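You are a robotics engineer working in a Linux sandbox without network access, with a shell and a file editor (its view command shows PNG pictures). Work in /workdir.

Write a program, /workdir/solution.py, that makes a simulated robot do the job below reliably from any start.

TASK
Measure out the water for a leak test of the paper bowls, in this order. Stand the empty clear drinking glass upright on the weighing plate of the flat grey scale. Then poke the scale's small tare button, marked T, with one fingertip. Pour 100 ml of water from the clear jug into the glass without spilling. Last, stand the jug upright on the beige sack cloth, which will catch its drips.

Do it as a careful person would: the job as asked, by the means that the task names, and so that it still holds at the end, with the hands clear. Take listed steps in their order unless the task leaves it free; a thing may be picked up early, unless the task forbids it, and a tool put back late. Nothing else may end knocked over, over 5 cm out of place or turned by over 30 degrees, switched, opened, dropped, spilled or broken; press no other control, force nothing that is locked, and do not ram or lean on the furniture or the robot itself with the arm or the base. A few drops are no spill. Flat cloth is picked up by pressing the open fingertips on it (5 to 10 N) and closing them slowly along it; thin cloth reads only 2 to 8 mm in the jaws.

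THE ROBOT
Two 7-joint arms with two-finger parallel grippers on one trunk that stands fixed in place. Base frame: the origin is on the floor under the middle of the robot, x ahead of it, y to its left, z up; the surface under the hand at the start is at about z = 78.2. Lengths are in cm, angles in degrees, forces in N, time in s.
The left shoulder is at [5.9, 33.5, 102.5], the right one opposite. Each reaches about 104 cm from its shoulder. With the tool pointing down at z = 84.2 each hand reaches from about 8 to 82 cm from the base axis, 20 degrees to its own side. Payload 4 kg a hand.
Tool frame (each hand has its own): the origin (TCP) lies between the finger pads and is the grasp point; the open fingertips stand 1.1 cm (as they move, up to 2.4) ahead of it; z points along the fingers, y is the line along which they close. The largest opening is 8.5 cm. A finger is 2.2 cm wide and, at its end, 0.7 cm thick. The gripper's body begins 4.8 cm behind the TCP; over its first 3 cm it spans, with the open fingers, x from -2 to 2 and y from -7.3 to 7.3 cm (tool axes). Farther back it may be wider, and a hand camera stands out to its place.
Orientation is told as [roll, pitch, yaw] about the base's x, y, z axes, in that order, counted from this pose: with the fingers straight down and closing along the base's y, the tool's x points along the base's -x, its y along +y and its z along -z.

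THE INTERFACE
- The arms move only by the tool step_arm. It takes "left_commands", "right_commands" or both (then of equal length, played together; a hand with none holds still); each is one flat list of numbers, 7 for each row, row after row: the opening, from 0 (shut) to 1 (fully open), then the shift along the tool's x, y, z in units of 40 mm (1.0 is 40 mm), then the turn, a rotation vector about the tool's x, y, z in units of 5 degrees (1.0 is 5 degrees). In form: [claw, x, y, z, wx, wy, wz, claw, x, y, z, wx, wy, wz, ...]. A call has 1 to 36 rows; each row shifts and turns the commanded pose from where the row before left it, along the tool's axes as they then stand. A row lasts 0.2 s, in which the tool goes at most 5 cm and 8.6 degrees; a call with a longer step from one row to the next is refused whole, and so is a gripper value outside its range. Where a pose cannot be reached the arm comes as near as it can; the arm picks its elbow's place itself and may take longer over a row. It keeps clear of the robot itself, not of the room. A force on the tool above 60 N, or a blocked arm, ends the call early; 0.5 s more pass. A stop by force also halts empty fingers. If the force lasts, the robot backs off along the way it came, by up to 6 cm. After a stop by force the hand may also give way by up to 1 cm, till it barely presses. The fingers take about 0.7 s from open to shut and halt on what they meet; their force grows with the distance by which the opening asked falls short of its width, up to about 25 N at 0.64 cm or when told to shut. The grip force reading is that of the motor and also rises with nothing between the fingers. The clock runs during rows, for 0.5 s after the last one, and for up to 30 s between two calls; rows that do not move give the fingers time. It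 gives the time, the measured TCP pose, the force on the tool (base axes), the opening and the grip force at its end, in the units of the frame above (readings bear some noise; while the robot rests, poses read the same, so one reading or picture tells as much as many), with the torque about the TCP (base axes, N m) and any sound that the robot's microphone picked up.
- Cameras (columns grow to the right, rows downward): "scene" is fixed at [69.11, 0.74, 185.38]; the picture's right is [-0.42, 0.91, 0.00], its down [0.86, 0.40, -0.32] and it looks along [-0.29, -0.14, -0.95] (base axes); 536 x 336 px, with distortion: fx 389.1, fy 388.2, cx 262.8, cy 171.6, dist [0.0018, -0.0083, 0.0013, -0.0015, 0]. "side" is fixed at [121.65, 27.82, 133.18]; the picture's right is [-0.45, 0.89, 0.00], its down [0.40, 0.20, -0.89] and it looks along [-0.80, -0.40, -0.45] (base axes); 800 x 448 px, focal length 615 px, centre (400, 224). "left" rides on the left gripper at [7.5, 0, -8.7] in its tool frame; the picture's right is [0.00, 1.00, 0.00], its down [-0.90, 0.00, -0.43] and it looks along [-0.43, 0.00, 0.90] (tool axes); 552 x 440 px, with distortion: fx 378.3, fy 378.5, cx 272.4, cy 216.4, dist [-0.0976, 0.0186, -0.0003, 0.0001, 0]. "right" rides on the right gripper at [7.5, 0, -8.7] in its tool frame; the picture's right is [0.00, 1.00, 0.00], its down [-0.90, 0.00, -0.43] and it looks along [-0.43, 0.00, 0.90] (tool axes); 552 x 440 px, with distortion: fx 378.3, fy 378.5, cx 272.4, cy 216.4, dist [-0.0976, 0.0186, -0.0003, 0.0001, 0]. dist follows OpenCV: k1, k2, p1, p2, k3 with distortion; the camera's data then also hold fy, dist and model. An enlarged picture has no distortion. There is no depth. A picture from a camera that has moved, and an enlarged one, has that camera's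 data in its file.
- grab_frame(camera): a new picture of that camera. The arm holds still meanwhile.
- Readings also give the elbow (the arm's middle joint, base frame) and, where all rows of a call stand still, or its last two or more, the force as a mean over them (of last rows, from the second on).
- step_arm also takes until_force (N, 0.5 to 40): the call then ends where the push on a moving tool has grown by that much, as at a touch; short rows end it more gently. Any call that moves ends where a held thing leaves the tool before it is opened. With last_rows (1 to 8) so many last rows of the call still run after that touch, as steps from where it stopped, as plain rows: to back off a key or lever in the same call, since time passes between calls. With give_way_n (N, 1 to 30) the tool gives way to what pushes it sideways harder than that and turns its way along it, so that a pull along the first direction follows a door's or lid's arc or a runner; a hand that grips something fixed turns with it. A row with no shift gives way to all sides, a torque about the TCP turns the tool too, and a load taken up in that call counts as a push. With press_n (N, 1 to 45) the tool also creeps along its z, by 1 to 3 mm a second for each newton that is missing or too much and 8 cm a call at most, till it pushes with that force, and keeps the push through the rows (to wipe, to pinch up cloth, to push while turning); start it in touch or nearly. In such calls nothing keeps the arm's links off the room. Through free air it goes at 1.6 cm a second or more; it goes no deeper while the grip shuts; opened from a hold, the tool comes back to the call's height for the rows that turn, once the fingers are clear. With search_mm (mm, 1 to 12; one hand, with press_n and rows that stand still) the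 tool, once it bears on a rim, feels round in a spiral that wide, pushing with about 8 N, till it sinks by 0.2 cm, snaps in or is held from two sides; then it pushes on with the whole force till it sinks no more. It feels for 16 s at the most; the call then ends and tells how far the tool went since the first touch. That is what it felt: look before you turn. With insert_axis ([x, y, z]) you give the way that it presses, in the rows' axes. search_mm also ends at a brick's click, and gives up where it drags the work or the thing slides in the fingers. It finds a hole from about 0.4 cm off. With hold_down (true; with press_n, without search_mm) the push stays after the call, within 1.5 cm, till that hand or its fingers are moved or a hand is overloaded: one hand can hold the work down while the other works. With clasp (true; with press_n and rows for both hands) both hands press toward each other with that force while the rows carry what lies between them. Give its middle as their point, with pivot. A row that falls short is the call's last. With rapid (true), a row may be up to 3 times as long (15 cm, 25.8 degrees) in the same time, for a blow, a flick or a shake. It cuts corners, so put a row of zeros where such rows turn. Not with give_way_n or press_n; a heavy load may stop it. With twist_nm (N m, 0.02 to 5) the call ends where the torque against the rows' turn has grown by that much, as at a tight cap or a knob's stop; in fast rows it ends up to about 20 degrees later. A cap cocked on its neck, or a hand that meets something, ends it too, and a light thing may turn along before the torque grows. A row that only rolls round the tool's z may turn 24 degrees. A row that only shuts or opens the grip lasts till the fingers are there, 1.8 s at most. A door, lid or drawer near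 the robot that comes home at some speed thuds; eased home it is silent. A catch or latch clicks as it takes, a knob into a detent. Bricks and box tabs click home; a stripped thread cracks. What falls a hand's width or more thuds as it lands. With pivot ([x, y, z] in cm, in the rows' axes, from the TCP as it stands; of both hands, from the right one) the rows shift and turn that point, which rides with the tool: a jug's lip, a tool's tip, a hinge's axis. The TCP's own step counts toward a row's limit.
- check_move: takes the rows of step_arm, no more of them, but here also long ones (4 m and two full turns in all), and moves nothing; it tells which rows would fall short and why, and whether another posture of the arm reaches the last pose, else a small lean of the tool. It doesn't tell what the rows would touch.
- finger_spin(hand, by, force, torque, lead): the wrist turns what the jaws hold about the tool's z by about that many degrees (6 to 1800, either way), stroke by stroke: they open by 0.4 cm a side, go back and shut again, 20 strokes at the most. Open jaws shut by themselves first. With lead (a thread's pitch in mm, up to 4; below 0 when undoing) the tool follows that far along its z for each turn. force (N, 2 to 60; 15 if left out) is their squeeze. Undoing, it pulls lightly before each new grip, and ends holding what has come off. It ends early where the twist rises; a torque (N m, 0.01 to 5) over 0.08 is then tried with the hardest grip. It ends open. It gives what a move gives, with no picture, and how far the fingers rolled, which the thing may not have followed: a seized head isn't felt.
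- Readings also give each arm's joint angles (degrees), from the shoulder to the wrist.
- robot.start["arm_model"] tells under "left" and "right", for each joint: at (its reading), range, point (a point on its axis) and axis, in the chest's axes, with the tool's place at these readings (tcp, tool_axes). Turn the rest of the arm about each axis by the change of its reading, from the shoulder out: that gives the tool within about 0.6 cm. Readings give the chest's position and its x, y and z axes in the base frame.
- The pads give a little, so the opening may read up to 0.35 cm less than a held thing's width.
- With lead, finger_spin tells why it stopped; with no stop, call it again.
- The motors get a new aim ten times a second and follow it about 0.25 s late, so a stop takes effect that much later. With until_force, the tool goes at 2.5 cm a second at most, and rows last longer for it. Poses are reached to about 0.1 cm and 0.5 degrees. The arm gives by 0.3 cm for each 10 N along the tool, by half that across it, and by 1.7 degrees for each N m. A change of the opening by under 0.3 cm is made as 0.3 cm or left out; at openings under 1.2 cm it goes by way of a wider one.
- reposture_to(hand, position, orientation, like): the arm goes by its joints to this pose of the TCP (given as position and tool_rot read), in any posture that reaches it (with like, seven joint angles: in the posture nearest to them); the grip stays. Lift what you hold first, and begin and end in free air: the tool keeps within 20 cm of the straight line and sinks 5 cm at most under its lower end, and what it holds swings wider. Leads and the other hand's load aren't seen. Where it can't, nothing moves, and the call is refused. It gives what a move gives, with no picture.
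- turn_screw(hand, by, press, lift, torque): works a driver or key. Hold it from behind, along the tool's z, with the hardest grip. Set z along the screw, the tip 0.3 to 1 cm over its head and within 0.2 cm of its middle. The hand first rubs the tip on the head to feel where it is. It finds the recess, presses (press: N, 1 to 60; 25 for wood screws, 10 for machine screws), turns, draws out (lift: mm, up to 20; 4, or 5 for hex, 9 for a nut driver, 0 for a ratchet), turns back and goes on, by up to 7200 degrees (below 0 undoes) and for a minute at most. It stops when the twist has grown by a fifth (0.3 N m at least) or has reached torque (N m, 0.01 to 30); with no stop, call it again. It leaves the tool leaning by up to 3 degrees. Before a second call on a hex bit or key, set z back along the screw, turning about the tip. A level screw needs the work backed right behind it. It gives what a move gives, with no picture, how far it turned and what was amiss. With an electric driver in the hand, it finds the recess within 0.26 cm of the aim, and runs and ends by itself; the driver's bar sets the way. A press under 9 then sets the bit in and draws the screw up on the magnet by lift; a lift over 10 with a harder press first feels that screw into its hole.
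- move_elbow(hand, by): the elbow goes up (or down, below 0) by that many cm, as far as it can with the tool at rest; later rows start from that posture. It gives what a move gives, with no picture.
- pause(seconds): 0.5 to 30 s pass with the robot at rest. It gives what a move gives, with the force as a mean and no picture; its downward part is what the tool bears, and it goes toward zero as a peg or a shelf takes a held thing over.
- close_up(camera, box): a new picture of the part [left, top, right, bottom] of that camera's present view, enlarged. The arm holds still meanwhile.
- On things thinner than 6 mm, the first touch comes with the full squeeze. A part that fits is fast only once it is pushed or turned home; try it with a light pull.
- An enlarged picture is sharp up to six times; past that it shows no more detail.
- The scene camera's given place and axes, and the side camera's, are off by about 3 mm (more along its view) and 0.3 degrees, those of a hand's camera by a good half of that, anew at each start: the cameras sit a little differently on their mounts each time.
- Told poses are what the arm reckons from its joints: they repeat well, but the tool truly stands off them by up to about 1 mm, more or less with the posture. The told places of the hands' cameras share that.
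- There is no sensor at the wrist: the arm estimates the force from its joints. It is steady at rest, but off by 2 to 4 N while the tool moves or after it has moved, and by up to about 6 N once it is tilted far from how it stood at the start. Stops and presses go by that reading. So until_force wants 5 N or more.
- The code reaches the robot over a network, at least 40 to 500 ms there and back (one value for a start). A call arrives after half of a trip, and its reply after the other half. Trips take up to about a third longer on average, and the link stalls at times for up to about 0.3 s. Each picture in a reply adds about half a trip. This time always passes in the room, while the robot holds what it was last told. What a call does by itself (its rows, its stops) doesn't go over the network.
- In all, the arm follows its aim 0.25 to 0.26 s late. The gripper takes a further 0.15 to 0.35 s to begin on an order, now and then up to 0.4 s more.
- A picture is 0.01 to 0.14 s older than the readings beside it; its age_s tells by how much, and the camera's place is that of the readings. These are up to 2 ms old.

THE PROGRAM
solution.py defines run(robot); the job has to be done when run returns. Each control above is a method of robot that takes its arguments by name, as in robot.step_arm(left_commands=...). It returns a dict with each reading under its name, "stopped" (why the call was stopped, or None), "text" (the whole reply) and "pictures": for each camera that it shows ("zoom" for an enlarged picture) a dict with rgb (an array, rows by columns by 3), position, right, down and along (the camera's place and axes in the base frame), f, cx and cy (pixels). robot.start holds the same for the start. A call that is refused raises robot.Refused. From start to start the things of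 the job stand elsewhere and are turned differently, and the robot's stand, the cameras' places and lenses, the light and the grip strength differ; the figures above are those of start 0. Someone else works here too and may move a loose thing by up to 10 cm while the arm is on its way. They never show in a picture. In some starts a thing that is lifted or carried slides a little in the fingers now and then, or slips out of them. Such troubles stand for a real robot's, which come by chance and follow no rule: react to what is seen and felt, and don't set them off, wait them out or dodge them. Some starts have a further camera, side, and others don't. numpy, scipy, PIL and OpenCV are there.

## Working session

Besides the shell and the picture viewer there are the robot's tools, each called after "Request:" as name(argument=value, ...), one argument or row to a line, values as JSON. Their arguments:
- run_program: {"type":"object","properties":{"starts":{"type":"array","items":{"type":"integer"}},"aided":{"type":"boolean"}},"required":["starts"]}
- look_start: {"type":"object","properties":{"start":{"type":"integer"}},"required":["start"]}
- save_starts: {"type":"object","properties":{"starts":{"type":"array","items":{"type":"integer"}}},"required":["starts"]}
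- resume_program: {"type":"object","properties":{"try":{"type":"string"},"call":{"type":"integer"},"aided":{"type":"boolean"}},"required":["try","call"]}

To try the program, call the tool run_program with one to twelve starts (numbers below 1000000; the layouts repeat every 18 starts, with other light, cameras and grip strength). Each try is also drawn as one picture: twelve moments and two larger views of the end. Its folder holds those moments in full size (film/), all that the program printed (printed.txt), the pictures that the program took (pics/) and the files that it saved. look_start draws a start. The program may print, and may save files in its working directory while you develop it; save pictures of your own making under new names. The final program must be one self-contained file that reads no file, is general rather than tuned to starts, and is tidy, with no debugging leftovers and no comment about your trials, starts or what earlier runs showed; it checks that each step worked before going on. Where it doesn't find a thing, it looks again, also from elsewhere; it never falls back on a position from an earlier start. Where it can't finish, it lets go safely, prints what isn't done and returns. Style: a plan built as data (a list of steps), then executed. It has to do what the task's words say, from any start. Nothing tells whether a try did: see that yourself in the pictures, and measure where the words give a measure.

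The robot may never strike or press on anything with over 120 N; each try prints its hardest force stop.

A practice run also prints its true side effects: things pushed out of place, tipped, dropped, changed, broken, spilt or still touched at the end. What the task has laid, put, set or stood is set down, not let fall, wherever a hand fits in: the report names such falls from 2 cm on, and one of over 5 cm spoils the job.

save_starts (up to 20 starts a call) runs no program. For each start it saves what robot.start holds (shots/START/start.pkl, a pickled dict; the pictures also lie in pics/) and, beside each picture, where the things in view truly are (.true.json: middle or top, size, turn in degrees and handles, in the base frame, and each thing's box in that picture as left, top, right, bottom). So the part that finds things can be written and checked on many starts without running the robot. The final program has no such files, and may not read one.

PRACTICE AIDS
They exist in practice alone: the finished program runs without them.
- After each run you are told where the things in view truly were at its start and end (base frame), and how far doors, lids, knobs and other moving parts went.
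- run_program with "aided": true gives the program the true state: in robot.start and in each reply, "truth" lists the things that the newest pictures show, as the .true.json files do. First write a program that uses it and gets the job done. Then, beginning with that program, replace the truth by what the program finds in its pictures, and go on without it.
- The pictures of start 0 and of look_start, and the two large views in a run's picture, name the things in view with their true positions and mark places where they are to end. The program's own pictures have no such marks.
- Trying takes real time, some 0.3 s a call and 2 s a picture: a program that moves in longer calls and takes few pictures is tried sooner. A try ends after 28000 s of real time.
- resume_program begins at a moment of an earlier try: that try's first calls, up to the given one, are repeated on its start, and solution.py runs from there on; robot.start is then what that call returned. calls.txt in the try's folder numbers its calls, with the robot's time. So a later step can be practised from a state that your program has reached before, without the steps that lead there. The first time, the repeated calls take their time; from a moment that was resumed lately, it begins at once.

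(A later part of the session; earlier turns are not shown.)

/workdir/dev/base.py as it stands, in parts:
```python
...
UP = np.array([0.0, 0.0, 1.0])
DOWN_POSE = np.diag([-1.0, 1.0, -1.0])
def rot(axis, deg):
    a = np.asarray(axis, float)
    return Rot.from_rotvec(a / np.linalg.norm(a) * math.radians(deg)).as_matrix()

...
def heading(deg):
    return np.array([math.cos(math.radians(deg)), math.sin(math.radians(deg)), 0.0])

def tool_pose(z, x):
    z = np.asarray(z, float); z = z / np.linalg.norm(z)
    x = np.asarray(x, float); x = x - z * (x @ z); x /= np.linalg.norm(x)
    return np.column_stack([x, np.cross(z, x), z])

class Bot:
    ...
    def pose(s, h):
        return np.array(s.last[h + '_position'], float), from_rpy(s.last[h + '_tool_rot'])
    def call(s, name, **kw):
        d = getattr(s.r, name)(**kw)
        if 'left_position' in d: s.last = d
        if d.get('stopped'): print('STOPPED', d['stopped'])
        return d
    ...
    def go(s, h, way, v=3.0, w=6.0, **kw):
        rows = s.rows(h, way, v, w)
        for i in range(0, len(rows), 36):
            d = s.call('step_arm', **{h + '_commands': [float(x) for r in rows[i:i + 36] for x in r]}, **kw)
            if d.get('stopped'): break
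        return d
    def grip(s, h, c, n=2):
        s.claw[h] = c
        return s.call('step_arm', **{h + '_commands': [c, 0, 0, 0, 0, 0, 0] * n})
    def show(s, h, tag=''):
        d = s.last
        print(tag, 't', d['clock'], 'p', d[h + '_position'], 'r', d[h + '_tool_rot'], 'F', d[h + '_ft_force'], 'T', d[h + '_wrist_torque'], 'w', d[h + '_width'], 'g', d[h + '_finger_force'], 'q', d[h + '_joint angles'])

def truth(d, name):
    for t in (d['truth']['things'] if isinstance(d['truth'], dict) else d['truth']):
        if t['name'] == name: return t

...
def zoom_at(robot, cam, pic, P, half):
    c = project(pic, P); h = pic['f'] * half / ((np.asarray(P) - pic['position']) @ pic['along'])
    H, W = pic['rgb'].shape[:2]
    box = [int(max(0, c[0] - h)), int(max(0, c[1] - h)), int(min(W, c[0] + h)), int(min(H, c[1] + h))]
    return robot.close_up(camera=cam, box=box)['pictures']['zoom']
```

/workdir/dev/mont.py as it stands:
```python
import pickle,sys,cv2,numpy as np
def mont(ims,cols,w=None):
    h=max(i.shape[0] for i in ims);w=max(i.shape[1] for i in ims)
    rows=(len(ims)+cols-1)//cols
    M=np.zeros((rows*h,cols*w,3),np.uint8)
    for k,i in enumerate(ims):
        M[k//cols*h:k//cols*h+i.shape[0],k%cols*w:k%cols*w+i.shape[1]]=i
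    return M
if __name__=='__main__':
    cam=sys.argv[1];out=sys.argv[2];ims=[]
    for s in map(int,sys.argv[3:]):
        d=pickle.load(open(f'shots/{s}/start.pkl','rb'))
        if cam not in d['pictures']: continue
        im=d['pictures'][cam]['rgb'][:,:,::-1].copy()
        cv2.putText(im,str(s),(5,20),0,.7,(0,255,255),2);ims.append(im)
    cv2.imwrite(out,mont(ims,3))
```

View /workdir/dev/a.png

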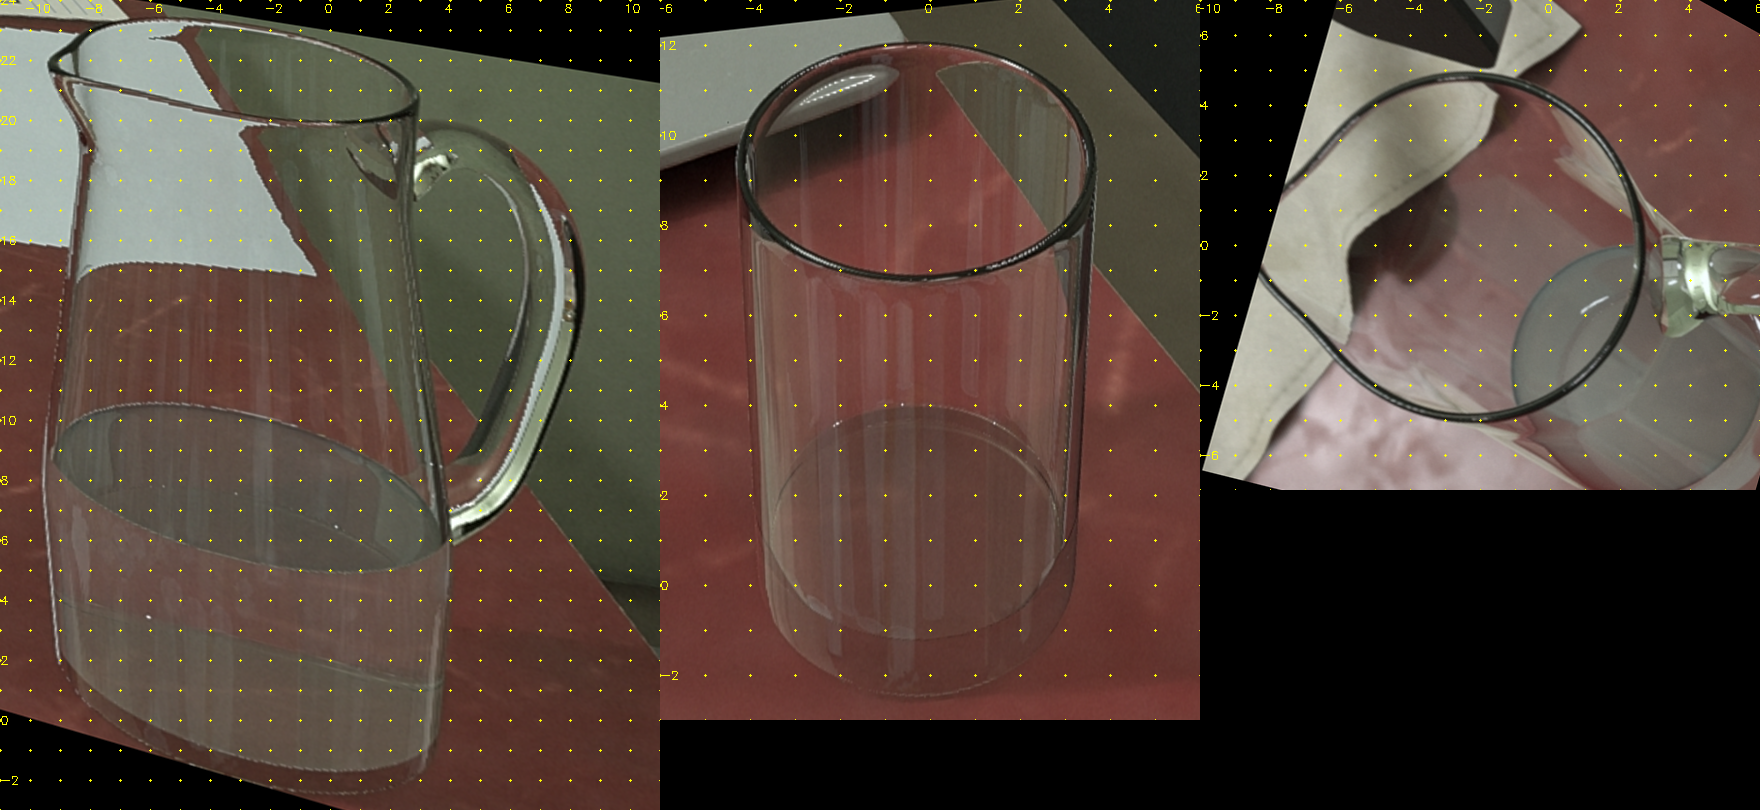

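```bash
cd /workdir; cat > dev/e1.py <<'E'
def jug(d):
    J = truth(d, 'water jug')
    return J and {k: J[k] for k in J if k not in ('name', 'box', 'size')}
def run(robot):
    b = Bot(robot)
    J = truth(robot.start, 'water jug')
    h = heading(J['yaw']); ax = np.array(J['centre']) - 2.2 * h; ax[2] = 78.2
    R = tool_pose(-UP, h)
    g = ax + 10.0 * h + UP * 16
    p, R0 = b.pose('right')
    b.claw['right'] = 0.7
    yaw = (J['yaw'] - 180 - 30) % 360 - 330
    b.go('right', [(g + UP * 16, rot(UP, yaw / 2) @ DOWN_POSE), (g + UP * 14, R)]); b.show('right')
    b.go('right', [(g, R)], until_force=8); b.show('right')
    b.grip('right', 0.0, 3); b.show('right')
    robot.grab_frame(camera='right')
    pic = robot.start['pictures']['side']
    zoom_at(robot, 'side', pic, g, 12)
    b.call('pause', seconds=1); b.show('right')
    for dz in (0.5, 0.5, 1, 2):
        p, R1 = b.pose('right')
        d = b.go('right', [(p + UP * dz, R1)], v=0.25); b.show('right'); print(jug(d))
    for i in range(3):
        d = b.call('pause', seconds=3); b.show('right'); print(jug(d))
    zoom_at(robot, 'side', pic, g, 16)
    d = robot.grab_frame(camera='right'); print(jug(d))
    d = b.grip('right', 0.0, 3); b.show('right'); print(d['text'])
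E
cat dev/base.py dev/e1.py > solution.py
```

```text
(no output)
```

Request:
run_program(
  starts=[1],
  aided=true,
)

```text
start 1: the program ran to its end; ended at 33 s after 16 calls; force stops 0; side effects: jug is still touched; picture: runs/004_start1/film.png
truly, at the start (base frame, cm): tumbler middle [37.8, 26.5, 82.8], turned -150.0 degrees; kitchen scale pan top [43.3, 5.0, 80.0], turned -90.0 degrees; kitchen scale tare button middle [32.9, -0.5, 80.1], slid to -0.0 (shut 0.0, open 0.2); water jug middle [41.4, -17.9, 88.7], turned -164.0 degrees; sack cloth middle [80.7, -20.9, 79.0], its own corners [[69.3, 10.0, 78.3], [54.2, -34.8, 78.5], [91.3, -52.5, 79.4], [107.5, -4.9, 78.8]], 94% lying open; kitchen scale middle [41.5, 5.0, 79.1], turned -90.0 degrees; paper offcut middle [61.3, 26.8, 78.7], turned -89.0 degrees; paper offcut middle [60.2, 32.3, 78.5], turned -90.0 degrees; paper offcut middle [64.6, 24.4, 78.5], turned -86.0 degrees; long paper trimming middle [63.6, 31.0, 79.2], its own corners [[56.8, 36.6, 79.0], [60.0, 32.0, 79.6], [71.0, 26.0, 78.5], [57.9, 37.5, 78.9]], 100% lying open; paper offcut middle [65.1, 28.7, 78.7], turned -90.0 degrees; paper offcut middle [62.4, 33.0, 78.7], turned -90.0 degrees; paper offcut middle [62.0, 36.6, 80.9], turned -99.0 degrees; paper offcut middle [63.4, 32.4, 78.9], turned -89.0 degrees; paper offcut middle [61.6, 37.9, 78.4], turned -90.0 degrees; paper offcut middle [70.4, 31.3, 80.6], turned -90.0 degrees
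truly, at the end (base frame, cm): tumbler middle [37.8, 26.5, 82.8], turned -150.0 degrees; kitchen scale pan top [43.3, 5.0, 80.0], turned -90.0 degrees; kitchen scale tare button middle [32.9, -0.5, 80.1], slid to -0.0 (shut 0.0, open 0.2); water jug middle [40.3, -18.2, 90.3], turned -164.0 degrees; sack cloth middle [80.7, -20.9, 79.0], its own corners [[69.3, 10.0, 78.3], [54.2, -34.8, 78.5], [91.3, -52.5, 79.4], [107.5, -4.9, 78.8]], 94% lying open; kitchen scale middle [41.5, 5.0, 79.1], turned -90.0 degrees; paper offcut middle [61.3, 26.8, 78.7], turned -89.0 degrees; paper offcut middle [60.2, 32.3, 78.5], turned -90.0 degrees; paper offcut middle [64.6, 24.4, 78.5], turned -86.0 degrees; long paper trimming middle [63.6, 31.0, 79.2], its own corners [[56.8, 36.6, 79.0], [60.0, 32.0, 79.6], [71.0, 26.0, 78.5], [57.9, 37.5, 78.9]], 100% lying open; paper offcut middle [65.1, 28.7, 78.7], turned -90.0 degrees; paper offcut middle [62.4, 33.0, 78.7], turned -90.0 degrees; paper offcut middle [62.0, 36.6, 80.9], turned -99.0 degrees; paper offcut middle [63.4, 32.4, 78.9], turned -89.0 degrees; paper offcut middle [61.6, 37.9, 78.4], turned -90.0 degrees; paper offcut middle [70.4, 31.3, 80.6], turned -90.0 degrees
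truly, parts that move: kitchen scale tare button slides from 0 (shut) to 2 (open) mm: -0 at the start, -0 to -0 on the way, -0 at the end
], 'handles': [[33.7, -20.1, 92.3]]}
 t 17.1 p [33.96, -19.95, 95.93] r [0.1, 0.4, 15.9] F [0.2, 0.3, -8.4] T [-0.02, -0.21, -0.17] w 2.09 g 35.6 q [22.2, 6.8, -2.7, 116.8, 0.2, 56.8, 170.9]
{'centre': [41.0, -18.0, 89.5], 'yaw': -164.0, 'tilt': 7, 'foot_top_z': [78.0, 101.0], 'handles': [[33.6, -20.1, 93.3]]}
 t 19.4 p [34.0, -19.94, 97.93] r [0.1, 0.4, 15.9] F [1.0, 0.4, -8.1] T [0.1, -0.09, -0.14] w 2.09 g 35.8 q [22.0, 5.2, -2.8, 114.4, 0.1, 60.8, 171.0]
{'centre': [40.3, -18.2, 90.3], 'yaw': -164.0, 'tilt': 16, 'foot_top_z': [77.9, 102.8], 'handles': [[33.6, -20.1, 95.3]]}
 t 23.2 p [33.99, -19.95, 97.93] r [0.1, 0.4, 15.9] F [1.0, 0.4, -7.7] T [0.1, -0.11, -0.13] w 2.09 g 35.5 q [22.0, 5.2, -2.8, 114.4, 0.1, 60.8, 171.0]
{'centre': [40.3, -18.2, 90.3], 'yaw': -164.0, 'tilt': 16, 'foot_top_z': [77.9, 102.8], 'handles': [[33.6, -20.1, 95.3]]}
 t 27.0 p [33.99, -19.95, 97.93] r [0.1, 0.4, 15.9] F [1.0, 0.4, -7.7] T [0.1, -0.12, -0.14] w 2.09 g 36.0 q [22.0, 5.2, -2.8, 114.4, 0.1, 60.8, 171.0]
{'centre': [40.3, -18.2, 90.3], 'yaw': -164.0, 'tilt': 16, 'foot_top_z': [77.9, 102.8], 'handles': [[33.6, -20.1, 95.3]]}
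 t 30.8 p [33.99, -19.95, 97.93] r [0.1, 0.4, 15.9] F [1.1, 0.4, -7.8] T [0.1, -0.11, -0.14] w 2.09 g 35.7 q [22.0, 5.2, -2.8, 114.4, 0.1, 60.8, 171.0]
{'centre': [40.3, -18.2, 90.3], 'yaw': -164.0, 'tilt': 16, 'foot_top_z': [77.9, 102.8], 'handles': [[33.6, -20.1, 95.3]]}
{'centre': [40.3, -18.2, 90.3], 'yaw': -164.0, 'tilt': 16, 'foot_top_z': [77.9, 102.8], 'handles': [[33.6, -20.1, 95.3]]}
 t 33.0 p [33.99, -19.95, 97.93] r [0.1, 0.4, 15.9] F [0.9, 0.4, -7.7] T [0.1, -0.13, -0.13] w 2.09 g 36.0 q [22.0, 5.2, -2.8, 114.4, 0.1, 60.8, 171.0]
clock: 33.0
left_position: [41.28, 20.29, 111.27]
left_tool_rot: [0.0, 0.0, 0.0]
left_ft_force: [0.0, -0.3, 0.0]
left_mean force: [-0.01, -0.32, -0.16]
left_wrist_torque: [0.07, -0.04, 0.03]
left_width: 8.51
left_finger_force: 0.0
left_joint angles: [3.7, 9.3, -19.2, 84.6, 3.0, 86.6, 157.1]
left_elbow: [12.6, 33.1, 143.99]
right_position: [33.99, -19.95, 97.93]
right_tool_rot: [0.1, 0.4, 15.9]
right_ft_force: [0.9, 0.4, -7.7]
right_mean force: [0.99, 0.37, -7.71]
right_wrist_torque: [0.1, -0.13, -0.13]
right_width: 2.09
right_finger_force: 36.0
right_joint angles: [22.0, 5.2, -2.8, 114.4, 0.1, 60.8, 171.0]
right_elbow: [9.71, -32.09, 144.4]
right joints allow a turn about the tool's z of: [350.0, 0.0]
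chest position: [-0.0, 0.02, 102.47]
chest axes: [[1.0, 0.0, -0.0001], [0.0, 1.0, 0.0], [0.0001, 0.0, 1.0]]
```

```bash
cd /workdir; head -9 runs/004_start1/printed.txt; ls runs/004_start1/pics/*.png | tr '\n' ' '; cat > dev/m.py <<'E'
import sys,cv2
from mont import mont
cols=int(sys.argv[1]); sc=float(sys.argv[2])
cv2.imwrite('/workdir/dev/a.png',mont([cv2.resize(cv2.imread(f),None,fx=sc,fy=sc,interpolation=cv2.INTER_AREA if sc<1 else cv2.INTER_CUBIC) for f in sys.argv[3:]],cols))
E
python3 dev/m.py 2 1 $(ls runs/004_start1/pics/*.png | grep -v 000_)
```

```text
 t 2.1 p [33.85, -20.09, 108.23] r [-0.1, -0.1, 16.0] F [2.4, 1.4, 0.7] T [-0.23, 0.35, -0.1] w 5.92 g 0.0 q [23.1, -0.4, -1.6, 100.3, 0.1, 80.0, 171.3]
 t 8.4 p [33.9, -19.95, 94.13] r [0.1, 0.3, 15.9] F [0.6, -0.7, 1.5] T [0.07, 0.09, 0.13] w 5.92 g 0.0 q [22.4, 8.2, -2.5, 119.1, 0.3, 53.0, 170.8]
 t 10.4 p [33.89, -19.99, 94.18] r [0.0, 0.3, 15.9] F [-0.2, -2.9, 2.6] T [0.49, 0.11, 0.01] w 2.09 g 36.1 q [22.4, 8.2, -2.6, 119.1, 0.4, 53.1, 170.8]
 t 13.1 p [33.89, -19.98, 94.18] r [0.1, 0.4, 16.0] F [-0.6, -1.3, 2.5] T [0.4, 0.11, 0.2] w 2.09 g 35.4 q [22.4, 8.2, -2.6, 119.0, 0.3, 53.2, 170.9]
 t 14.3 p [33.94, -20.0, 94.45] r [0.1, 0.4, 15.9] F [2.1, -0.6, -6.2] T [0.33, 0.06, -0.11] w 2.09 g 36.1 q [22.3, 8.0, -2.6, 118.7, 0.2, 53.7, 170.9]
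{'centre': [41.3, -17.9, 88.8], 'yaw': -164.0, 'tilt': 1, 'foot_top_z': [78.2, 99.5], 'handles': [[33.7, -20.1, 91.8]]}
 t 15.5 p [33.95, -20.0, 94.91] r [0.1, 0.5, 15.9] F [1.5, 0.0, -7.4] T [0.18, 0.04, -0.14] w 2.09 g 35.8 q [22.2, 7.6, -2.6, 118.0, 0.2, 54.8, 171.0]
{'centre': [41.3, -17.9, 89.0], 'yaw': -164.0, 'tilt': 3, 'foot_top_z': [78.1, 100.0], 'handles': [[33.7, -20.1, 92.3]]}
 t 17.1 p [33.96, -19.95, 95.93] r [0.1, 0.4, 15.9] F [0.2, 0.3, -8.4] T [-0.02, -0.21, -0.17] w 2.09 g 35.6 q [22.2, 6.8, -2.7, 116.8, 0.2, 56.8, 170.9]
runs/004_start1/pics/000_left.png runs/004_start1/pics/000_right.png runs/004_start1/pics/000_scene.png runs/004_start1/pics/000_side.png runs/004_start1/pics/005_right.png runs/004_start1/pics/006_zoom.png runs/004_start1/pics/018_zoom.png runs/004_start1/pics/019_right.png 
```

View /workdir/dev/a.png

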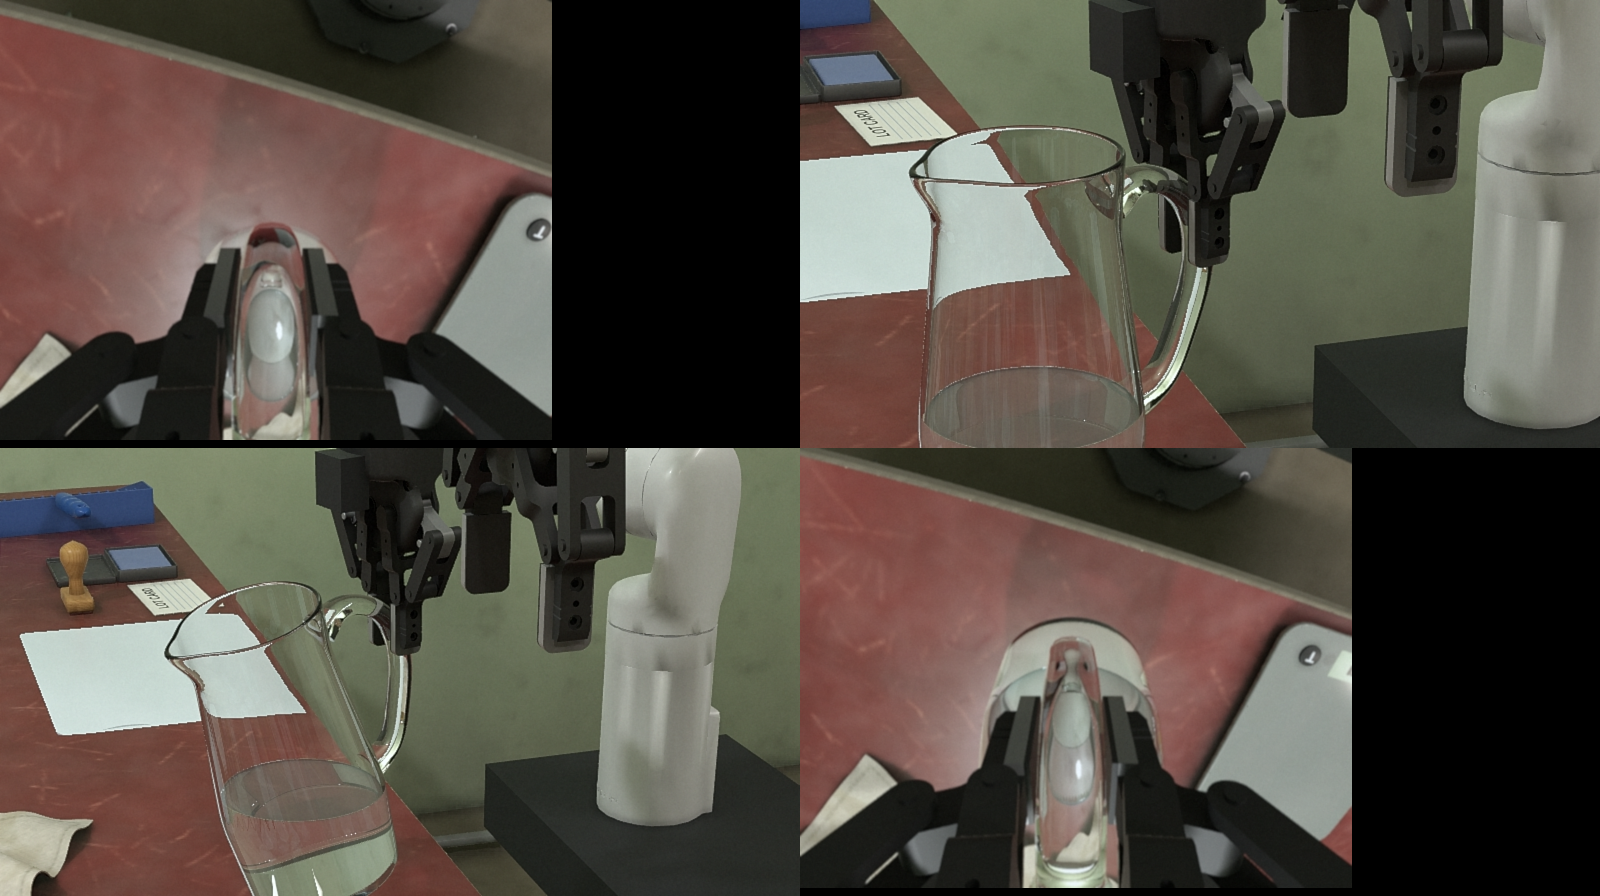

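```bash
cd /workdir; cat >> dev/base.py <<'E'

class Chain:
    def __init__(s, start, h):
        m = start['arm_model'][h]
        s.at = np.radians(m['at']); s.lim = np.radians(m['range'])
        A = np.array(start['chest axes'], float).T; c = np.array(start['chest position'], float)
        s.pt = np.array(m['point']) @ A.T + c
        s.ax = np.array(m['axis']) @ A.T; s.ax /= np.linalg.norm(s.ax, axis=1)[:, None]
        s.tcp = A @ m['tcp'] + c; s.R = Rot.from_matrix(A @ np.array(m['tool_axes']).T).as_matrix()
        s.K = np.array([[[0, -a[2], a[1]], [a[2], 0, -a[0]], [-a[1], a[0], 0]] for a in s.ax]); s.K2 = s.K @ s.K
    def fk(s, q):
        d = q - s.at
        Rs = np.eye(3) + np.sin(d)[:, None, None] * s.K + (1 - np.cos(d))[:, None, None] * s.K2
        R = np.eye(3); t = np.zeros(3); P = np.empty((7, 3)); Z = np.empty((7, 3))
        for i in range(7):
            P[i] = R @ s.pt[i] + t; Z[i] = R @ s.ax[i]
            R = R @ Rs[i]; t = P[i] - R @ s.pt[i]
        return R @ s.tcp + t, R @ s.R, P, Z
    def ik(s, p, R, q, n=60, margin=4, lift=0.0):
        q = np.array(q, float); lo = s.lim[:, 0] + math.radians(margin); hi = s.lim[:, 1] - math.radians(margin)
        for it in range(n):
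            a, A, P, Z = s.fk(q)
            e = np.r_[(p - a) / 30, cv2.Rodrigues(R @ A.T)[0].ravel()]
            err = np.linalg.norm(e)
            if err < 2e-3 and (it > 12 or not lift): break
            J = np.vstack([np.cross(Z, a - P).T / 30, Z.T])
            e *= min(1, 0.5 / max(err, 1e-9))
            g = np.zeros(7)
            if lift and it < n - 15:
                g[:3] = np.cross(Z[:3], P[3] - P[:3])[:, 2] / 42 * lift
                mid = (q - (lo + hi) / 2) / ((hi - lo) / 2); g -= 0.3 * mid ** 9
            free = np.ones(7)
            for k in range(3):
                Jf = J * free; Ji = Jf.T @ np.linalg.inv(Jf @ Jf.T + 1e-3 * np.eye(6))
                dq = Ji @ e + (g * free - Ji @ (Jf @ g))
                hit = ((q + dq < lo) & (q <= lo + 1e-6)) | ((q + dq > hi) & (q >= hi - 1e-6))
                if not hit.any(): break
                free[hit] = 0
            q = np.clip(q + dq, lo, hi)
        a, A, P, Z = s.fk(q)
        return q, np.linalg.norm(np.r_[(p - a) / 30, cv2.Rodrigues(R @ A.T)[0].ravel()]), P
E
cat > dev/e1.py <<'E'
def jug(d):
    J = truth(d, 'water jug')
    return J and (J['centre'], J['yaw'], 'tilt', J['tilt'], J['foot_top_z'])
def run(robot):
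    b = Bot(robot)
    pic = robot.start['pictures']['side']
    first = True
    for slant, beta, rz in [(45, 0, (10.1, 14)), (20, 0, (10.1, 14)), (20, 20, (10.1, 14)), (60, 0, (10.0, 13))]:
        J = truth(b.last, 'water jug')
        h = heading(J['yaw']); ax = np.array(J['centre']) - 2.2 * h; ax[2] = 78.2
        t = np.cross(UP, h)
        z = t * math.cos(math.radians(slant)) - UP * math.sin(math.radians(slant))
        R = rot(t, beta) @ tool_pose(z, UP)
        g = ax + rz[0] * h + UP * rz[1]
        b.claw['right'] = 0.5
        print('== slant', slant, 'beta', beta)
        pre = g - t * 7
        if first:
            b.go('right', [(pre + UP * 20 - t * 5, R)]); first = False
        b.go('right', [(pre, R)]); b.show('right')
        b.go('right', [(g, R)], until_force=8); b.show('right')
        d = b.grip('right', 0.0, 3); b.show('right'); print(jug(d))
        for dz in (1.5, 3, 6):
            d = b.go('right', [(g + UP * dz, R)], v=0.4); b.show('right'); print(jug(d))
        d = b.call('pause', seconds=3); print(jug(d))
        zoom_at(robot, 'side', pic, g, 16)
        d = b.go('right', [(g, R)], v=0.4); print(jug(d))
        d = b.grip('right', 0.5, 3); print(jug(d))
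        b.go('right', [(pre, R)], v=1)
E
cat dev/base.py dev/e1.py > solution.py
```

```text
(no output)
```

Request:
run_program(
  starts=[2],
  aided=true,
)

```text
start 2: the program ran to its end; ended at 116 s after 45 calls; force stops 0; side effects: none; picture: runs/005_start2/film.png
truly, at the start (base frame, cm): tumbler middle [51.9, 21.3, 82.8], turned 93.0 degrees; kitchen scale pan top [48.3, 5.0, 80.0], turned -90.0 degrees; kitchen scale tare button middle [37.9, -0.5, 80.1], slid to -0.0 (shut 0.0, open 0.2); water jug middle [40.5, -30.1, 88.7], turned -4.0 degrees; sack cloth middle [85.7, -20.9, 79.0], its own corners [[74.3, 10.0, 78.3], [59.2, -34.9, 78.5], [96.3, -52.5, 79.4], [112.5, -4.9, 78.8]], 94% lying open; kitchen scale middle [46.5, 5.0, 79.1], turned -90.0 degrees
truly, at the end (base frame, cm): tumbler middle [51.9, 21.3, 82.8], turned 93.0 degrees; kitchen scale pan top [48.3, 5.0, 80.0], turned -90.0 degrees; kitchen scale tare button middle [37.9, -0.5, 80.1], slid to -0.0 (shut 0.0, open 0.2); water jug middle [40.8, -33.6, 88.7], turned 33.0 degrees; sack cloth middle [85.7, -20.9, 79.0], its own corners [[74.3, 10.0, 78.3], [59.2, -34.9, 78.5], [96.3, -52.5, 79.4], [112.5, -4.9, 78.8]], 94% lying open; large carrier bag middle [47.5, -70.7, 78.2], its own corners [[35.5, -55.0, 78.2], [35.5, -87.0, 78.2], [59.5, -87.0, 78.2], [59.5, -55.0, 78.4]], 100% lying open; mobile phone middle [81.7, -57.8, 78.6], turned -114.0 degrees; kitchen scale middle [46.5, 5.0, 79.1], turned -90.0 degrees
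truly, parts that move: kitchen scale tare button slides from 0 (shut) to 2 (open) mm: -0 at the start, -0 to -0 on the way, -0 at the end
 92.2] r [-47.2, 62.3, -120.6] F [3.1, 1.2, 1.1] T [-0.32, 0.35, 0.57] w 4.28 g 0.1 q [-27.3, 58.9, -4.0, 76.4, -41.6, 102.9, 126.4]
 t 68.3 p [48.56, -30.07, 92.17] r [-45.3, 63.5, -118.9] F [2.4, 4.0, 1.1] T [-0.03, -0.42, 0.45] w 2.43 g 26.1 q [-27.7, 58.9, -4.3, 76.9, -41.7, 102.3, 127.9]
([41.0, -32.0, 88.7], 15.0, 'tilt', 1, [78.1, 99.3])
 t 70.0 p [48.67, -30.27, 93.82] r [-46.8, 61.5, -120.2] F [1.7, 0.5, -13.3] T [0.17, -0.85, 0.35] w 2.56 g 26.8 q [-27.3, 57.2, -4.1, 75.9, -41.5, 104.0, 124.5]
([41.5, -32.9, 90.1], 20.0, 'tilt', 3, [79.1, 101.1])
 t 71.7 p [48.44, -30.04, 95.17] r [-48.3, 61.5, -121.5] F [1.7, 2.3, -13.1] T [0.01, -0.83, 0.45] w 2.56 g 26.7 q [-27.4, 56.0, -4.4, 76.3, -41.8, 105.0, 123.2]
([41.2, -32.7, 91.5], 20.0, 'tilt', 3, [80.6, 102.5])
 t 74.9 p [48.42, -30.08, 98.11] r [-46.9, 61.7, -120.4] F [3.3, 0.8, -13.7] T [0.09, -0.75, 0.56] w 2.6 g 26.8 q [-27.6, 53.0, -4.6, 76.1, -42.5, 106.8, 121.4]
([41.2, -32.7, 94.3], 20.0, 'tilt', 4, [83.2, 105.4])
([41.3, -32.7, 94.3], 20.0, 'tilt', 4, [83.2, 105.4])
([41.2, -32.8, 88.9], 19.0, 'tilt', 2, [78.1, 99.6])
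([41.3, -32.8, 88.7], 24.0, 'tilt', 0, [78.2, 99.2])
== slant 60 beta 0
 t 91.2 p [51.21, -36.09, 91.14] r [-0.1, 30.0, -66.0] F [0.9, 0.4, 0.7] T [-0.22, 0.23, -0.03] w 4.31 g 0.0 q [-19.3, 40.9, -1.3, 80.4, -21.1, 80.6, 139.8]
 t 94.9 p [48.64, -29.65, 91.35] r [-0.5, 30.3, -65.9] F [5.9, -1.8, 1.4] T [0.02, 0.69, 0.47] w 4.31 g 0.2 q [-13.8, 36.4, -2.1, 89.4, -23.3, 74.9, 136.5]
 t 97.0 p [48.44, -29.84, 91.41] r [-2.2, 30.3, -66.5] F [1.7, -2.3, 5.6] T [-0.5, 1.34, 0.68] w 2.03 g 26.8 q [-13.4, 36.8, -1.8, 88.3, -22.5, 76.4, 135.4]
([41.2, -32.5, 88.8], 25.0, 'tilt', 0, [78.2, 99.3])
 t 98.7 p [48.23, -29.39, 92.41] r [0.4, 29.5, -66.2] F [-1.5, -1.2, -1.5] T [-0.58, 0.89, 0.23] w 1.92 g 26.5 q [-13.8, 34.1, -2.3, 90.9, -23.5, 74.2, 135.8]
([41.2, -32.0, 89.2], 26.0, 'tilt', 4, [78.0, 100.4])
 t 100.5 p [48.51, -29.59, 94.11] r [1.8, 30.5, -65.4] F [0.4, -0.3, -5.2] T [-0.06, 0.62, 0.2] w 1.63 g 26.6 q [-15.2, 33.2, -2.9, 89.5, -24.2, 76.5, 136.3]
([41.6, -31.7, 89.9], 23.0, 'tilt', 11, [77.7, 102.2])
 t 103.2 p [48.59, -29.65, 97.39] r [0.8, 29.9, -65.5] F [0.5, -0.5, -14.5] T [0.57, -0.75, -0.04] w 1.81 g 26.6 q [-14.6, 31.2, -2.9, 85.8, -23.0, 81.7, 133.3]
([42.6, -32.7, 92.5], 31.0, 'tilt', 19, [79.2, 105.8])
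([42.6, -32.7, 92.6], 31.0, 'tilt', 18, [79.3, 105.9])
([41.9, -33.2, 89.2], 33.0, 'tilt', 5, [77.9, 100.5])
([40.7, -33.4, 88.8], 35.0, 'tilt', 1, [78.1, 99.5])
```

```bash
cd /workdir; head -36 runs/005_start2/printed.txt | sed 's/ q \[.*//'; python3 dev/m.py 2 0.8 $(ls runs/005_start2/pics/*.png | grep -v 000_)
```

```text
== slant 45 beta 0
 t 6.4 p [47.83, -37.59, 92.18] r [0.1, 45.1, -93.9] F [1.9, 0.5, 1.5] T [-0.31, 0.36, 0.2] w 4.31 g 0.1
 t 10.1 p [48.42, -30.71, 92.19] r [0.2, 45.0, -93.8] F [1.5, -0.9, 1.1] T [-0.29, 0.25, 0.3] w 4.31 g 0.1
 t 12.9 p [48.41, -30.62, 92.14] r [0.2, 45.4, -93.5] F [0.0, -0.4, -0.5] T [-0.15, -0.03, 0.21] w 1.77 g 26.1
([40.5, -30.1, 88.7], -4.0, 'tilt', 0, [78.2, 99.2])
 t 14.7 p [48.46, -30.68, 93.89] r [2.0, 44.8, -93.0] F [0.8, -0.1, -12.1] T [-0.13, -0.8, 0.08] w 1.92 g 25.1
([41.1, -30.3, 89.6], -3.0, 'tilt', 8, [77.8, 101.4])
 t 16.6 p [48.34, -30.59, 95.1] r [-0.5, 45.1, -94.2] F [1.9, 0.8, -14.4] T [-0.01, -0.59, 0.38] w 2.32 g 25.3
([41.5, -30.9, 90.1], 4.0, 'tilt', 13, [77.6, 102.6])
 t 19.8 p [48.43, -30.77, 98.2] r [-1.6, 44.6, -95.3] F [2.7, -0.2, -13.0] T [-0.08, -0.66, 0.42] w 2.49 g 24.0
([41.7, -31.3, 93.0], 7.0, 'tilt', 14, [80.4, 105.7])
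([41.7, -31.2, 93.0], 7.0, 'tilt', 14, [80.4, 105.7])
([40.8, -30.9, 89.0], 6.0, 'tilt', 3, [78.0, 100.0])
([40.3, -30.6, 88.8], 7.0, 'tilt', 1, [78.2, 99.4])
== slant 20 beta 0
 t 35.3 p [48.89, -37.19, 92.24] r [0.7, 69.8, -84.4] F [3.1, 1.4, 2.1] T [-0.55, 0.4, 0.49] w 4.24 g 0.1
 t 39.2 p [48.32, -30.21, 92.18] r [-0.9, 69.8, -85.9] F [3.4, 0.6, 1.9] T [-0.49, 0.44, 0.61] w 4.24 g 0.1
 t 41.2 p [48.33, -30.23, 92.18] r [-0.3, 69.8, -85.4] F [3.6, 0.4, 1.9] T [-0.43, 0.34, 0.76] w 1.48 g 27.0
([40.4, -30.9, 88.7], 5.0, 'tilt', 0, [78.2, 99.2])
 t 43.1 p [48.3, -30.2, 93.7] r [1.6, 70.2, -83.5] F [3.3, 1.3, -10.1] T [-0.16, -0.27, 0.51] w 1.6 g 26.6
([40.8, -31.0, 89.5], 7.0, 'tilt', 6, [78.1, 100.8])
 t 44.8 p [48.24, -30.17, 95.16] r [-0.1, 69.8, -84.8] F [3.1, 0.0, -12.9] T [0.05, -0.48, 0.44] w 1.88 g 26.6
([41.4, -31.5, 90.2], 11.0, 'tilt', 13, [77.8, 102.5])
 t 47.4 p [48.28, -30.37, 98.24] r [-1.6, 70.1, -86.8] F [2.4, -0.4, -13.0] T [-0.13, -0.55, 0.43] w 2.03 g 26.9
([41.8, -31.8, 92.9], 12.0, 'tilt', 16, [80.2, 105.6])
([41.8, -31.7, 93.0], 12.0, 'tilt', 16, [80.3, 105.7])
([40.7, -31.9, 89.0], 14.0, 'tilt', 2, [78.1, 99.8])
([40.9, -31.9, 88.7], 14.0, 'tilt', 0, [78.2, 99.2])
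== slant 20 beta 20
 t 62.6 p [50.0, -36.91, 92.27] r [-46.8, 61.8, -120.2] F [1.7, 0.4, 0.5] T [-0.39, 0.36, 0.45] w 4.28 g 0.1
 t 66.2 p [48.54, -30.1, 92.2] r [-47.2, 62.3, -120.6] F [3.1, 1.2, 1.1] T [-0.32, 0.35, 0.57] w 4.28 g 0.1
 t 68.3 p [48.56, -30.07, 92.17] r [-45.3, 63.5, -118.9] F [2.4, 4.0, 1.1] T [-0.03, -0.42, 0.45] w 2.43 g 26.1
([41.0, -32.0, 88.7], 15.0, 'tilt', 1, [78.1, 99.3])
 t 70.0 p [48.67, -30.27, 93.82] r [-46.8, 61.5, -120.2] F [1.7, 0.5, -13.3] T [0.17, -0.85, 0.35] w 2.56 g 26.8
([41.5, -32.9, 90.1], 20.0, 'tilt', 3, [79.1, 101.1])
 t 71.7 p [48.44, -30.04, 95.17] r [-48.3, 61.5, -121.5] F [1.7, 2.3, -13.1] T [0.01, -0.83, 0.45] w 2.56 g 26.7
```

View /workdir/dev/a.png

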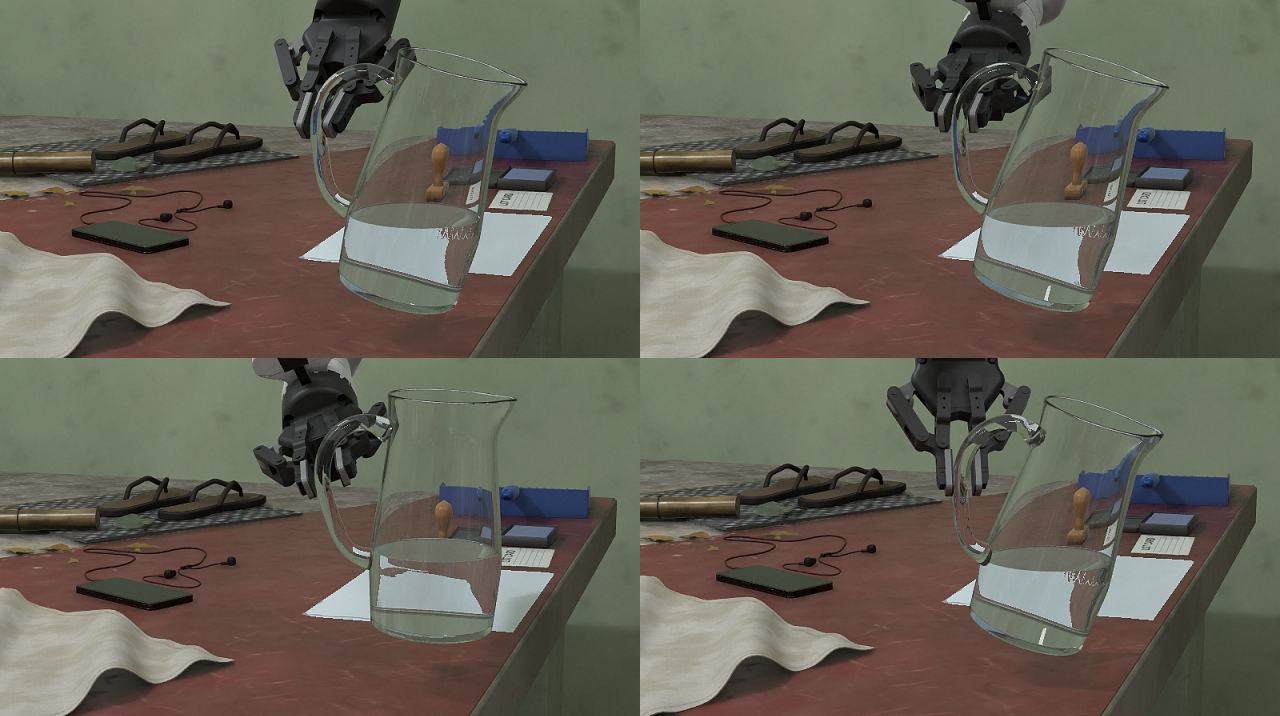

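```bash
cd /workdir; cat > dev/e1.py <<'E'
def jug(d):
    J = truth(d, 'water jug')
    return J and (J['centre'], J['yaw'], 'tilt', J['tilt'], J['foot_top_z'], J['handles'])
def run(robot):
    b = Bot(robot)
    pic = robot.start['pictures']['side']
    J = truth(b.last, 'water jug')
    h = heading(J['yaw']); ax = np.array(J['centre']) - 2.2 * h; ax[2] = 78.2
    t = np.cross(UP, h)
    R = tool_pose(-UP, -t)
    g = ax + 7.8 * h + UP * 16.6
    b.go('right', [(g + UP * 12, R)]); b.show('right')
    robot.grab_frame(camera='right')
    b.go('right', [(g, R)], until_force=8); b.show('right')
    g = b.pose('right')[0]
    d = b.grip('right', 0.0, 3); b.show('right'); print(jug(d))
    zoom_at(robot, 'side', pic, g, 12)
    for dz in (1.5, 3, 8):
        d = b.go('right', [(g + UP * dz, R)], v=0.4); b.show('right'); print(jug(d))
    d = b.call('pause', seconds=3); print(jug(d))
    zoom_at(robot, 'side', pic, g, 18)
    for th in (20, 40, 55, 62, 40, 0):
        d = b.go('right', [(g + UP * 8 + h * (8 + th * 0.2), rot(t, -th) @ R)], v=1, w=2); b.show('right'); print(th, jug(d))
        if th == 62: zoom_at(robot, 'side', pic, g + h * 20, 22)
    d = b.go('right', [(g + UP * 3, R), (g, R)], v=0.6); print(jug(d))
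    d = b.grip('right', 1, 3); print(jug(d))
    d = b.go('right', [(g + UP * 12, R)], v=1); print(jug(d))
E
cat dev/base.py dev/e1.py > solution.py
```

```text
(no output)
```

Request:
run_program(
  starts=[2],
  aided=true,
)

```text
start 2: the program ran to its end; ended at 32 s after 20 calls; force stops 0; side effects: none; picture: runs/006_start2/film.png
truly, at the start (base frame, cm): tumbler middle [51.9, 21.3, 82.8], turned 93.0 degrees; kitchen scale pan top [48.3, 5.0, 80.0], turned -90.0 degrees; kitchen scale tare button middle [37.9, -0.5, 80.1], slid to -0.0 (shut 0.0, open 0.2); water jug middle [40.5, -30.1, 88.7], turned -4.0 degrees; sack cloth middle [85.7, -20.9, 79.0], its own corners [[74.3, 10.0, 78.3], [59.2, -34.9, 78.5], [96.3, -52.5, 79.4], [112.5, -4.9, 78.8]], 94% lying open; kitchen scale middle [46.5, 5.0, 79.1], turned -90.0 degrees
truly, at the end (base frame, cm): tumbler middle [51.9, 21.3, 82.8], turned 93.0 degrees; kitchen scale pan top [48.3, 5.0, 80.0], turned -90.0 degrees; kitchen scale tare button middle [37.9, -0.5, 80.1], slid to -0.0 (shut 0.0, open 0.2); water jug middle [40.5, -30.1, 88.7], turned -4.0 degrees; sack cloth middle [85.7, -20.9, 79.0], its own corners [[74.3, 10.0, 78.3], [59.2, -34.9, 78.5], [96.3, -52.5, 79.4], [112.5, -4.9, 78.8]], 94% lying open; kitchen scale middle [46.5, 5.0, 79.1], turned -90.0 degrees
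truly, parts that move: kitchen scale tare button slides from 0 (shut) to 2 (open) mm: -0 at the start, -0 to -0 on the way, -0 at the end
.7], -4.0, 'tilt', 0, [78.2, 99.2], [[48.5, -30.7, 91.6]])
 t 13.1 p [43.27, -27.66, 107.62] r [-0.4, -0.2, 68.9] F [-1.2, -1.1, -0.6] T [0.27, -0.21, -0.04] w 0.0 g 21.7 q [-33.3, 60.7, -122.0, 89.9, 57.0, 117.4, 175.5]
([40.5, -30.1, 88.7], -4.0, 'tilt', 0, [78.2, 99.2], [[48.5, -30.7, 91.6]])
 t 14.2 p [43.18, -27.7, 107.61] r [-0.4, -0.2, 68.9] F [-1.2, -0.9, 0.7] T [0.26, -0.18, -0.04] w 0.0 g 21.6 q [-33.4, 60.7, -122.1, 90.1, 56.9, 117.4, 175.4]
([40.5, -30.1, 88.7], -4.0, 'tilt', 0, [78.2, 99.2], [[48.5, -30.7, 91.6]])
 t 15.3 p [43.05, -27.56, 107.72] r [-0.4, -0.2, 69.4] F [0.0, -1.5, -0.3] T [0.34, 0.01, -0.06] w 0.0 g 22.2 q [-33.3, 60.6, -122.2, 90.1, 56.7, 117.4, 175.6]
([40.5, -30.1, 88.7], -4.0, 'tilt', 0, [78.2, 99.2], [[48.5, -30.7, 91.6]])
([40.5, -30.1, 88.7], -4.0, 'tilt', 0, [78.2, 99.2], [[48.5, -30.7, 91.6]])
 t 20.8 p [43.13, -27.55, 107.82] r [-0.8, -0.5, 69.4] F [0.7, -1.3, 0.3] T [0.28, 0.09, -0.05] w 0.0 g 21.8 q [-33.4, 60.5, -122.4, 90.2, 57.0, 117.3, 175.7]
20 ([40.5, -30.1, 88.7], -4.0, 'tilt', 0, [78.2, 99.2], [[48.5, -30.7, 91.6]])
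 t 21.9 p [43.33, -27.51, 107.92] r [-1.7, -1.0, 69.4] F [-0.4, -1.0, 0.4] T [0.21, 0.03, -0.1] w 0.0 g 21.5 q [-33.7, 60.3, -122.8, 90.6, 57.5, 116.9, 175.7]
40 ([40.5, -30.1, 88.7], -4.0, 'tilt', 0, [78.2, 99.2], [[48.5, -30.7, 91.6]])
 t 23.1 p [43.85, -27.49, 108.02] r [-3.7, -1.1, 69.9] F [-0.4, -2.0, 0.6] T [0.24, 0.0, -0.02] w 0.0 g 21.5 q [-33.1, 60.6, -123.7, 91.3, 59.6, 117.4, 175.6]
55 ([40.5, -30.1, 88.7], -4.0, 'tilt', 0, [78.2, 99.2], [[48.5, -30.7, 91.6]])
 t 24.4 p [44.37, -27.4, 108.19] r [-5.6, -1.6, 69.9] F [-0.9, -1.8, 0.0] T [0.3, -0.05, 0.0] w 0.0 g 21.9 q [-33.2, 60.2, -123.9, 92.0, 61.0, 116.8, 175.7]
62 ([40.5, -30.1, 88.7], -4.0, 'tilt', 0, [78.2, 99.2], [[48.5, -30.7, 91.6]])
 t 26.1 p [44.61, -27.36, 108.34] r [-6.4, -1.7, 69.9] F [0.2, -2.4, -0.9] T [0.39, 0.03, 0.03] w 0.0 g 21.3 q [-32.8, 60.3, -124.4, 92.2, 61.8, 117.2, 175.4]
40 ([40.5, -30.1, 88.7], -4.0, 'tilt', 0, [78.2, 99.2], [[48.5, -30.7, 91.6]])
 t 27.1 p [44.61, -27.34, 108.32] r [-6.4, -1.7, 70.0] F [-0.1, -2.5, -0.8] T [0.39, -0.01, 0.03] w 0.0 g 22.2 q [-32.8, 60.4, -124.4, 92.1, 61.8, 117.2, 175.4]
0 ([40.5, -30.1, 88.7], -4.0, 'tilt', 0, [78.2, 99.2], [[48.5, -30.7, 91.6]])
([40.5, -30.1, 88.7], -4.0, 'tilt', 0, [78.2, 99.2], [[48.5, -30.7, 91.6]])
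([40.5, -30.1, 88.7], -4.0, 'tilt', 0, [78.2, 99.2], [[48.5, -30.7, 91.6]])
([40.5, -30.1, 88.7], -4.0, 'tilt', 0, [78.2, 99.2], [[48.5, -30.7, 91.6]])
```

```bash
cd /workdir; head -14 runs/006_start2/printed.txt | sed 's/ q \[.*//'; python3 dev/m.py 2 0.8 $(ls runs/006_start2/pics/*.png | grep -v 000_)
```

```text
 t 6.8 p [43.12, -27.53, 109.28] r [0.2, 0.0, 66.4] F [-1.0, -1.1, -1.2] T [0.21, -0.05, -0.05] w 8.51 g 0.0
 t 9.0 p [43.3, -27.77, 107.57] r [-0.3, -0.2, 68.4] F [-0.4, -1.3, 0.1] T [0.29, -0.06, -0.05] w 8.51 g 0.0
 t 11.5 p [43.29, -27.77, 107.6] r [-0.4, -0.2, 68.4] F [-0.5, -1.3, 0.1] T [0.28, -0.07, -0.05] w 0.0 g 22.4
([40.5, -30.1, 88.7], -4.0, 'tilt', 0, [78.2, 99.2], [[48.5, -30.7, 91.6]])
 t 13.1 p [43.27, -27.66, 107.62] r [-0.4, -0.2, 68.9] F [-1.2, -1.1, -0.6] T [0.27, -0.21, -0.04] w 0.0 g 21.7
([40.5, -30.1, 88.7], -4.0, 'tilt', 0, [78.2, 99.2], [[48.5, -30.7, 91.6]])
 t 14.2 p [43.18, -27.7, 107.61] r [-0.4, -0.2, 68.9] F [-1.2, -0.9, 0.7] T [0.26, -0.18, -0.04] w 0.0 g 21.6
([40.5, -30.1, 88.7], -4.0, 'tilt', 0, [78.2, 99.2], [[48.5, -30.7, 91.6]])
 t 15.3 p [43.05, -27.56, 107.72] r [-0.4, -0.2, 69.4] F [0.0, -1.5, -0.3] T [0.34, 0.01, -0.06] w 0.0 g 22.2
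([40.5, -30.1, 88.7], -4.0, 'tilt', 0, [78.2, 99.2], [[48.5, -30.7, 91.6]])
([40.5, -30.1, 88.7], -4.0, 'tilt', 0, [78.2, 99.2], [[48.5, -30.7, 91.6]])
 t 20.8 p [43.13, -27.55, 107.82] r [-0.8, -0.5, 69.4] F [0.7, -1.3, 0.3] T [0.28, 0.09, -0.05] w 0.0 g 21.8
20 ([40.5, -30.1, 88.7], -4.0, 'tilt', 0, [78.2, 99.2], [[48.5, -30.7, 91.6]])
 t 21.9 p [43.33, -27.51, 107.92] r [-1.7, -1.0, 69.4] F [-0.4, -1.0, 0.4] T [0.21, 0.03, -0.1] w 0.0 g 21.5
```

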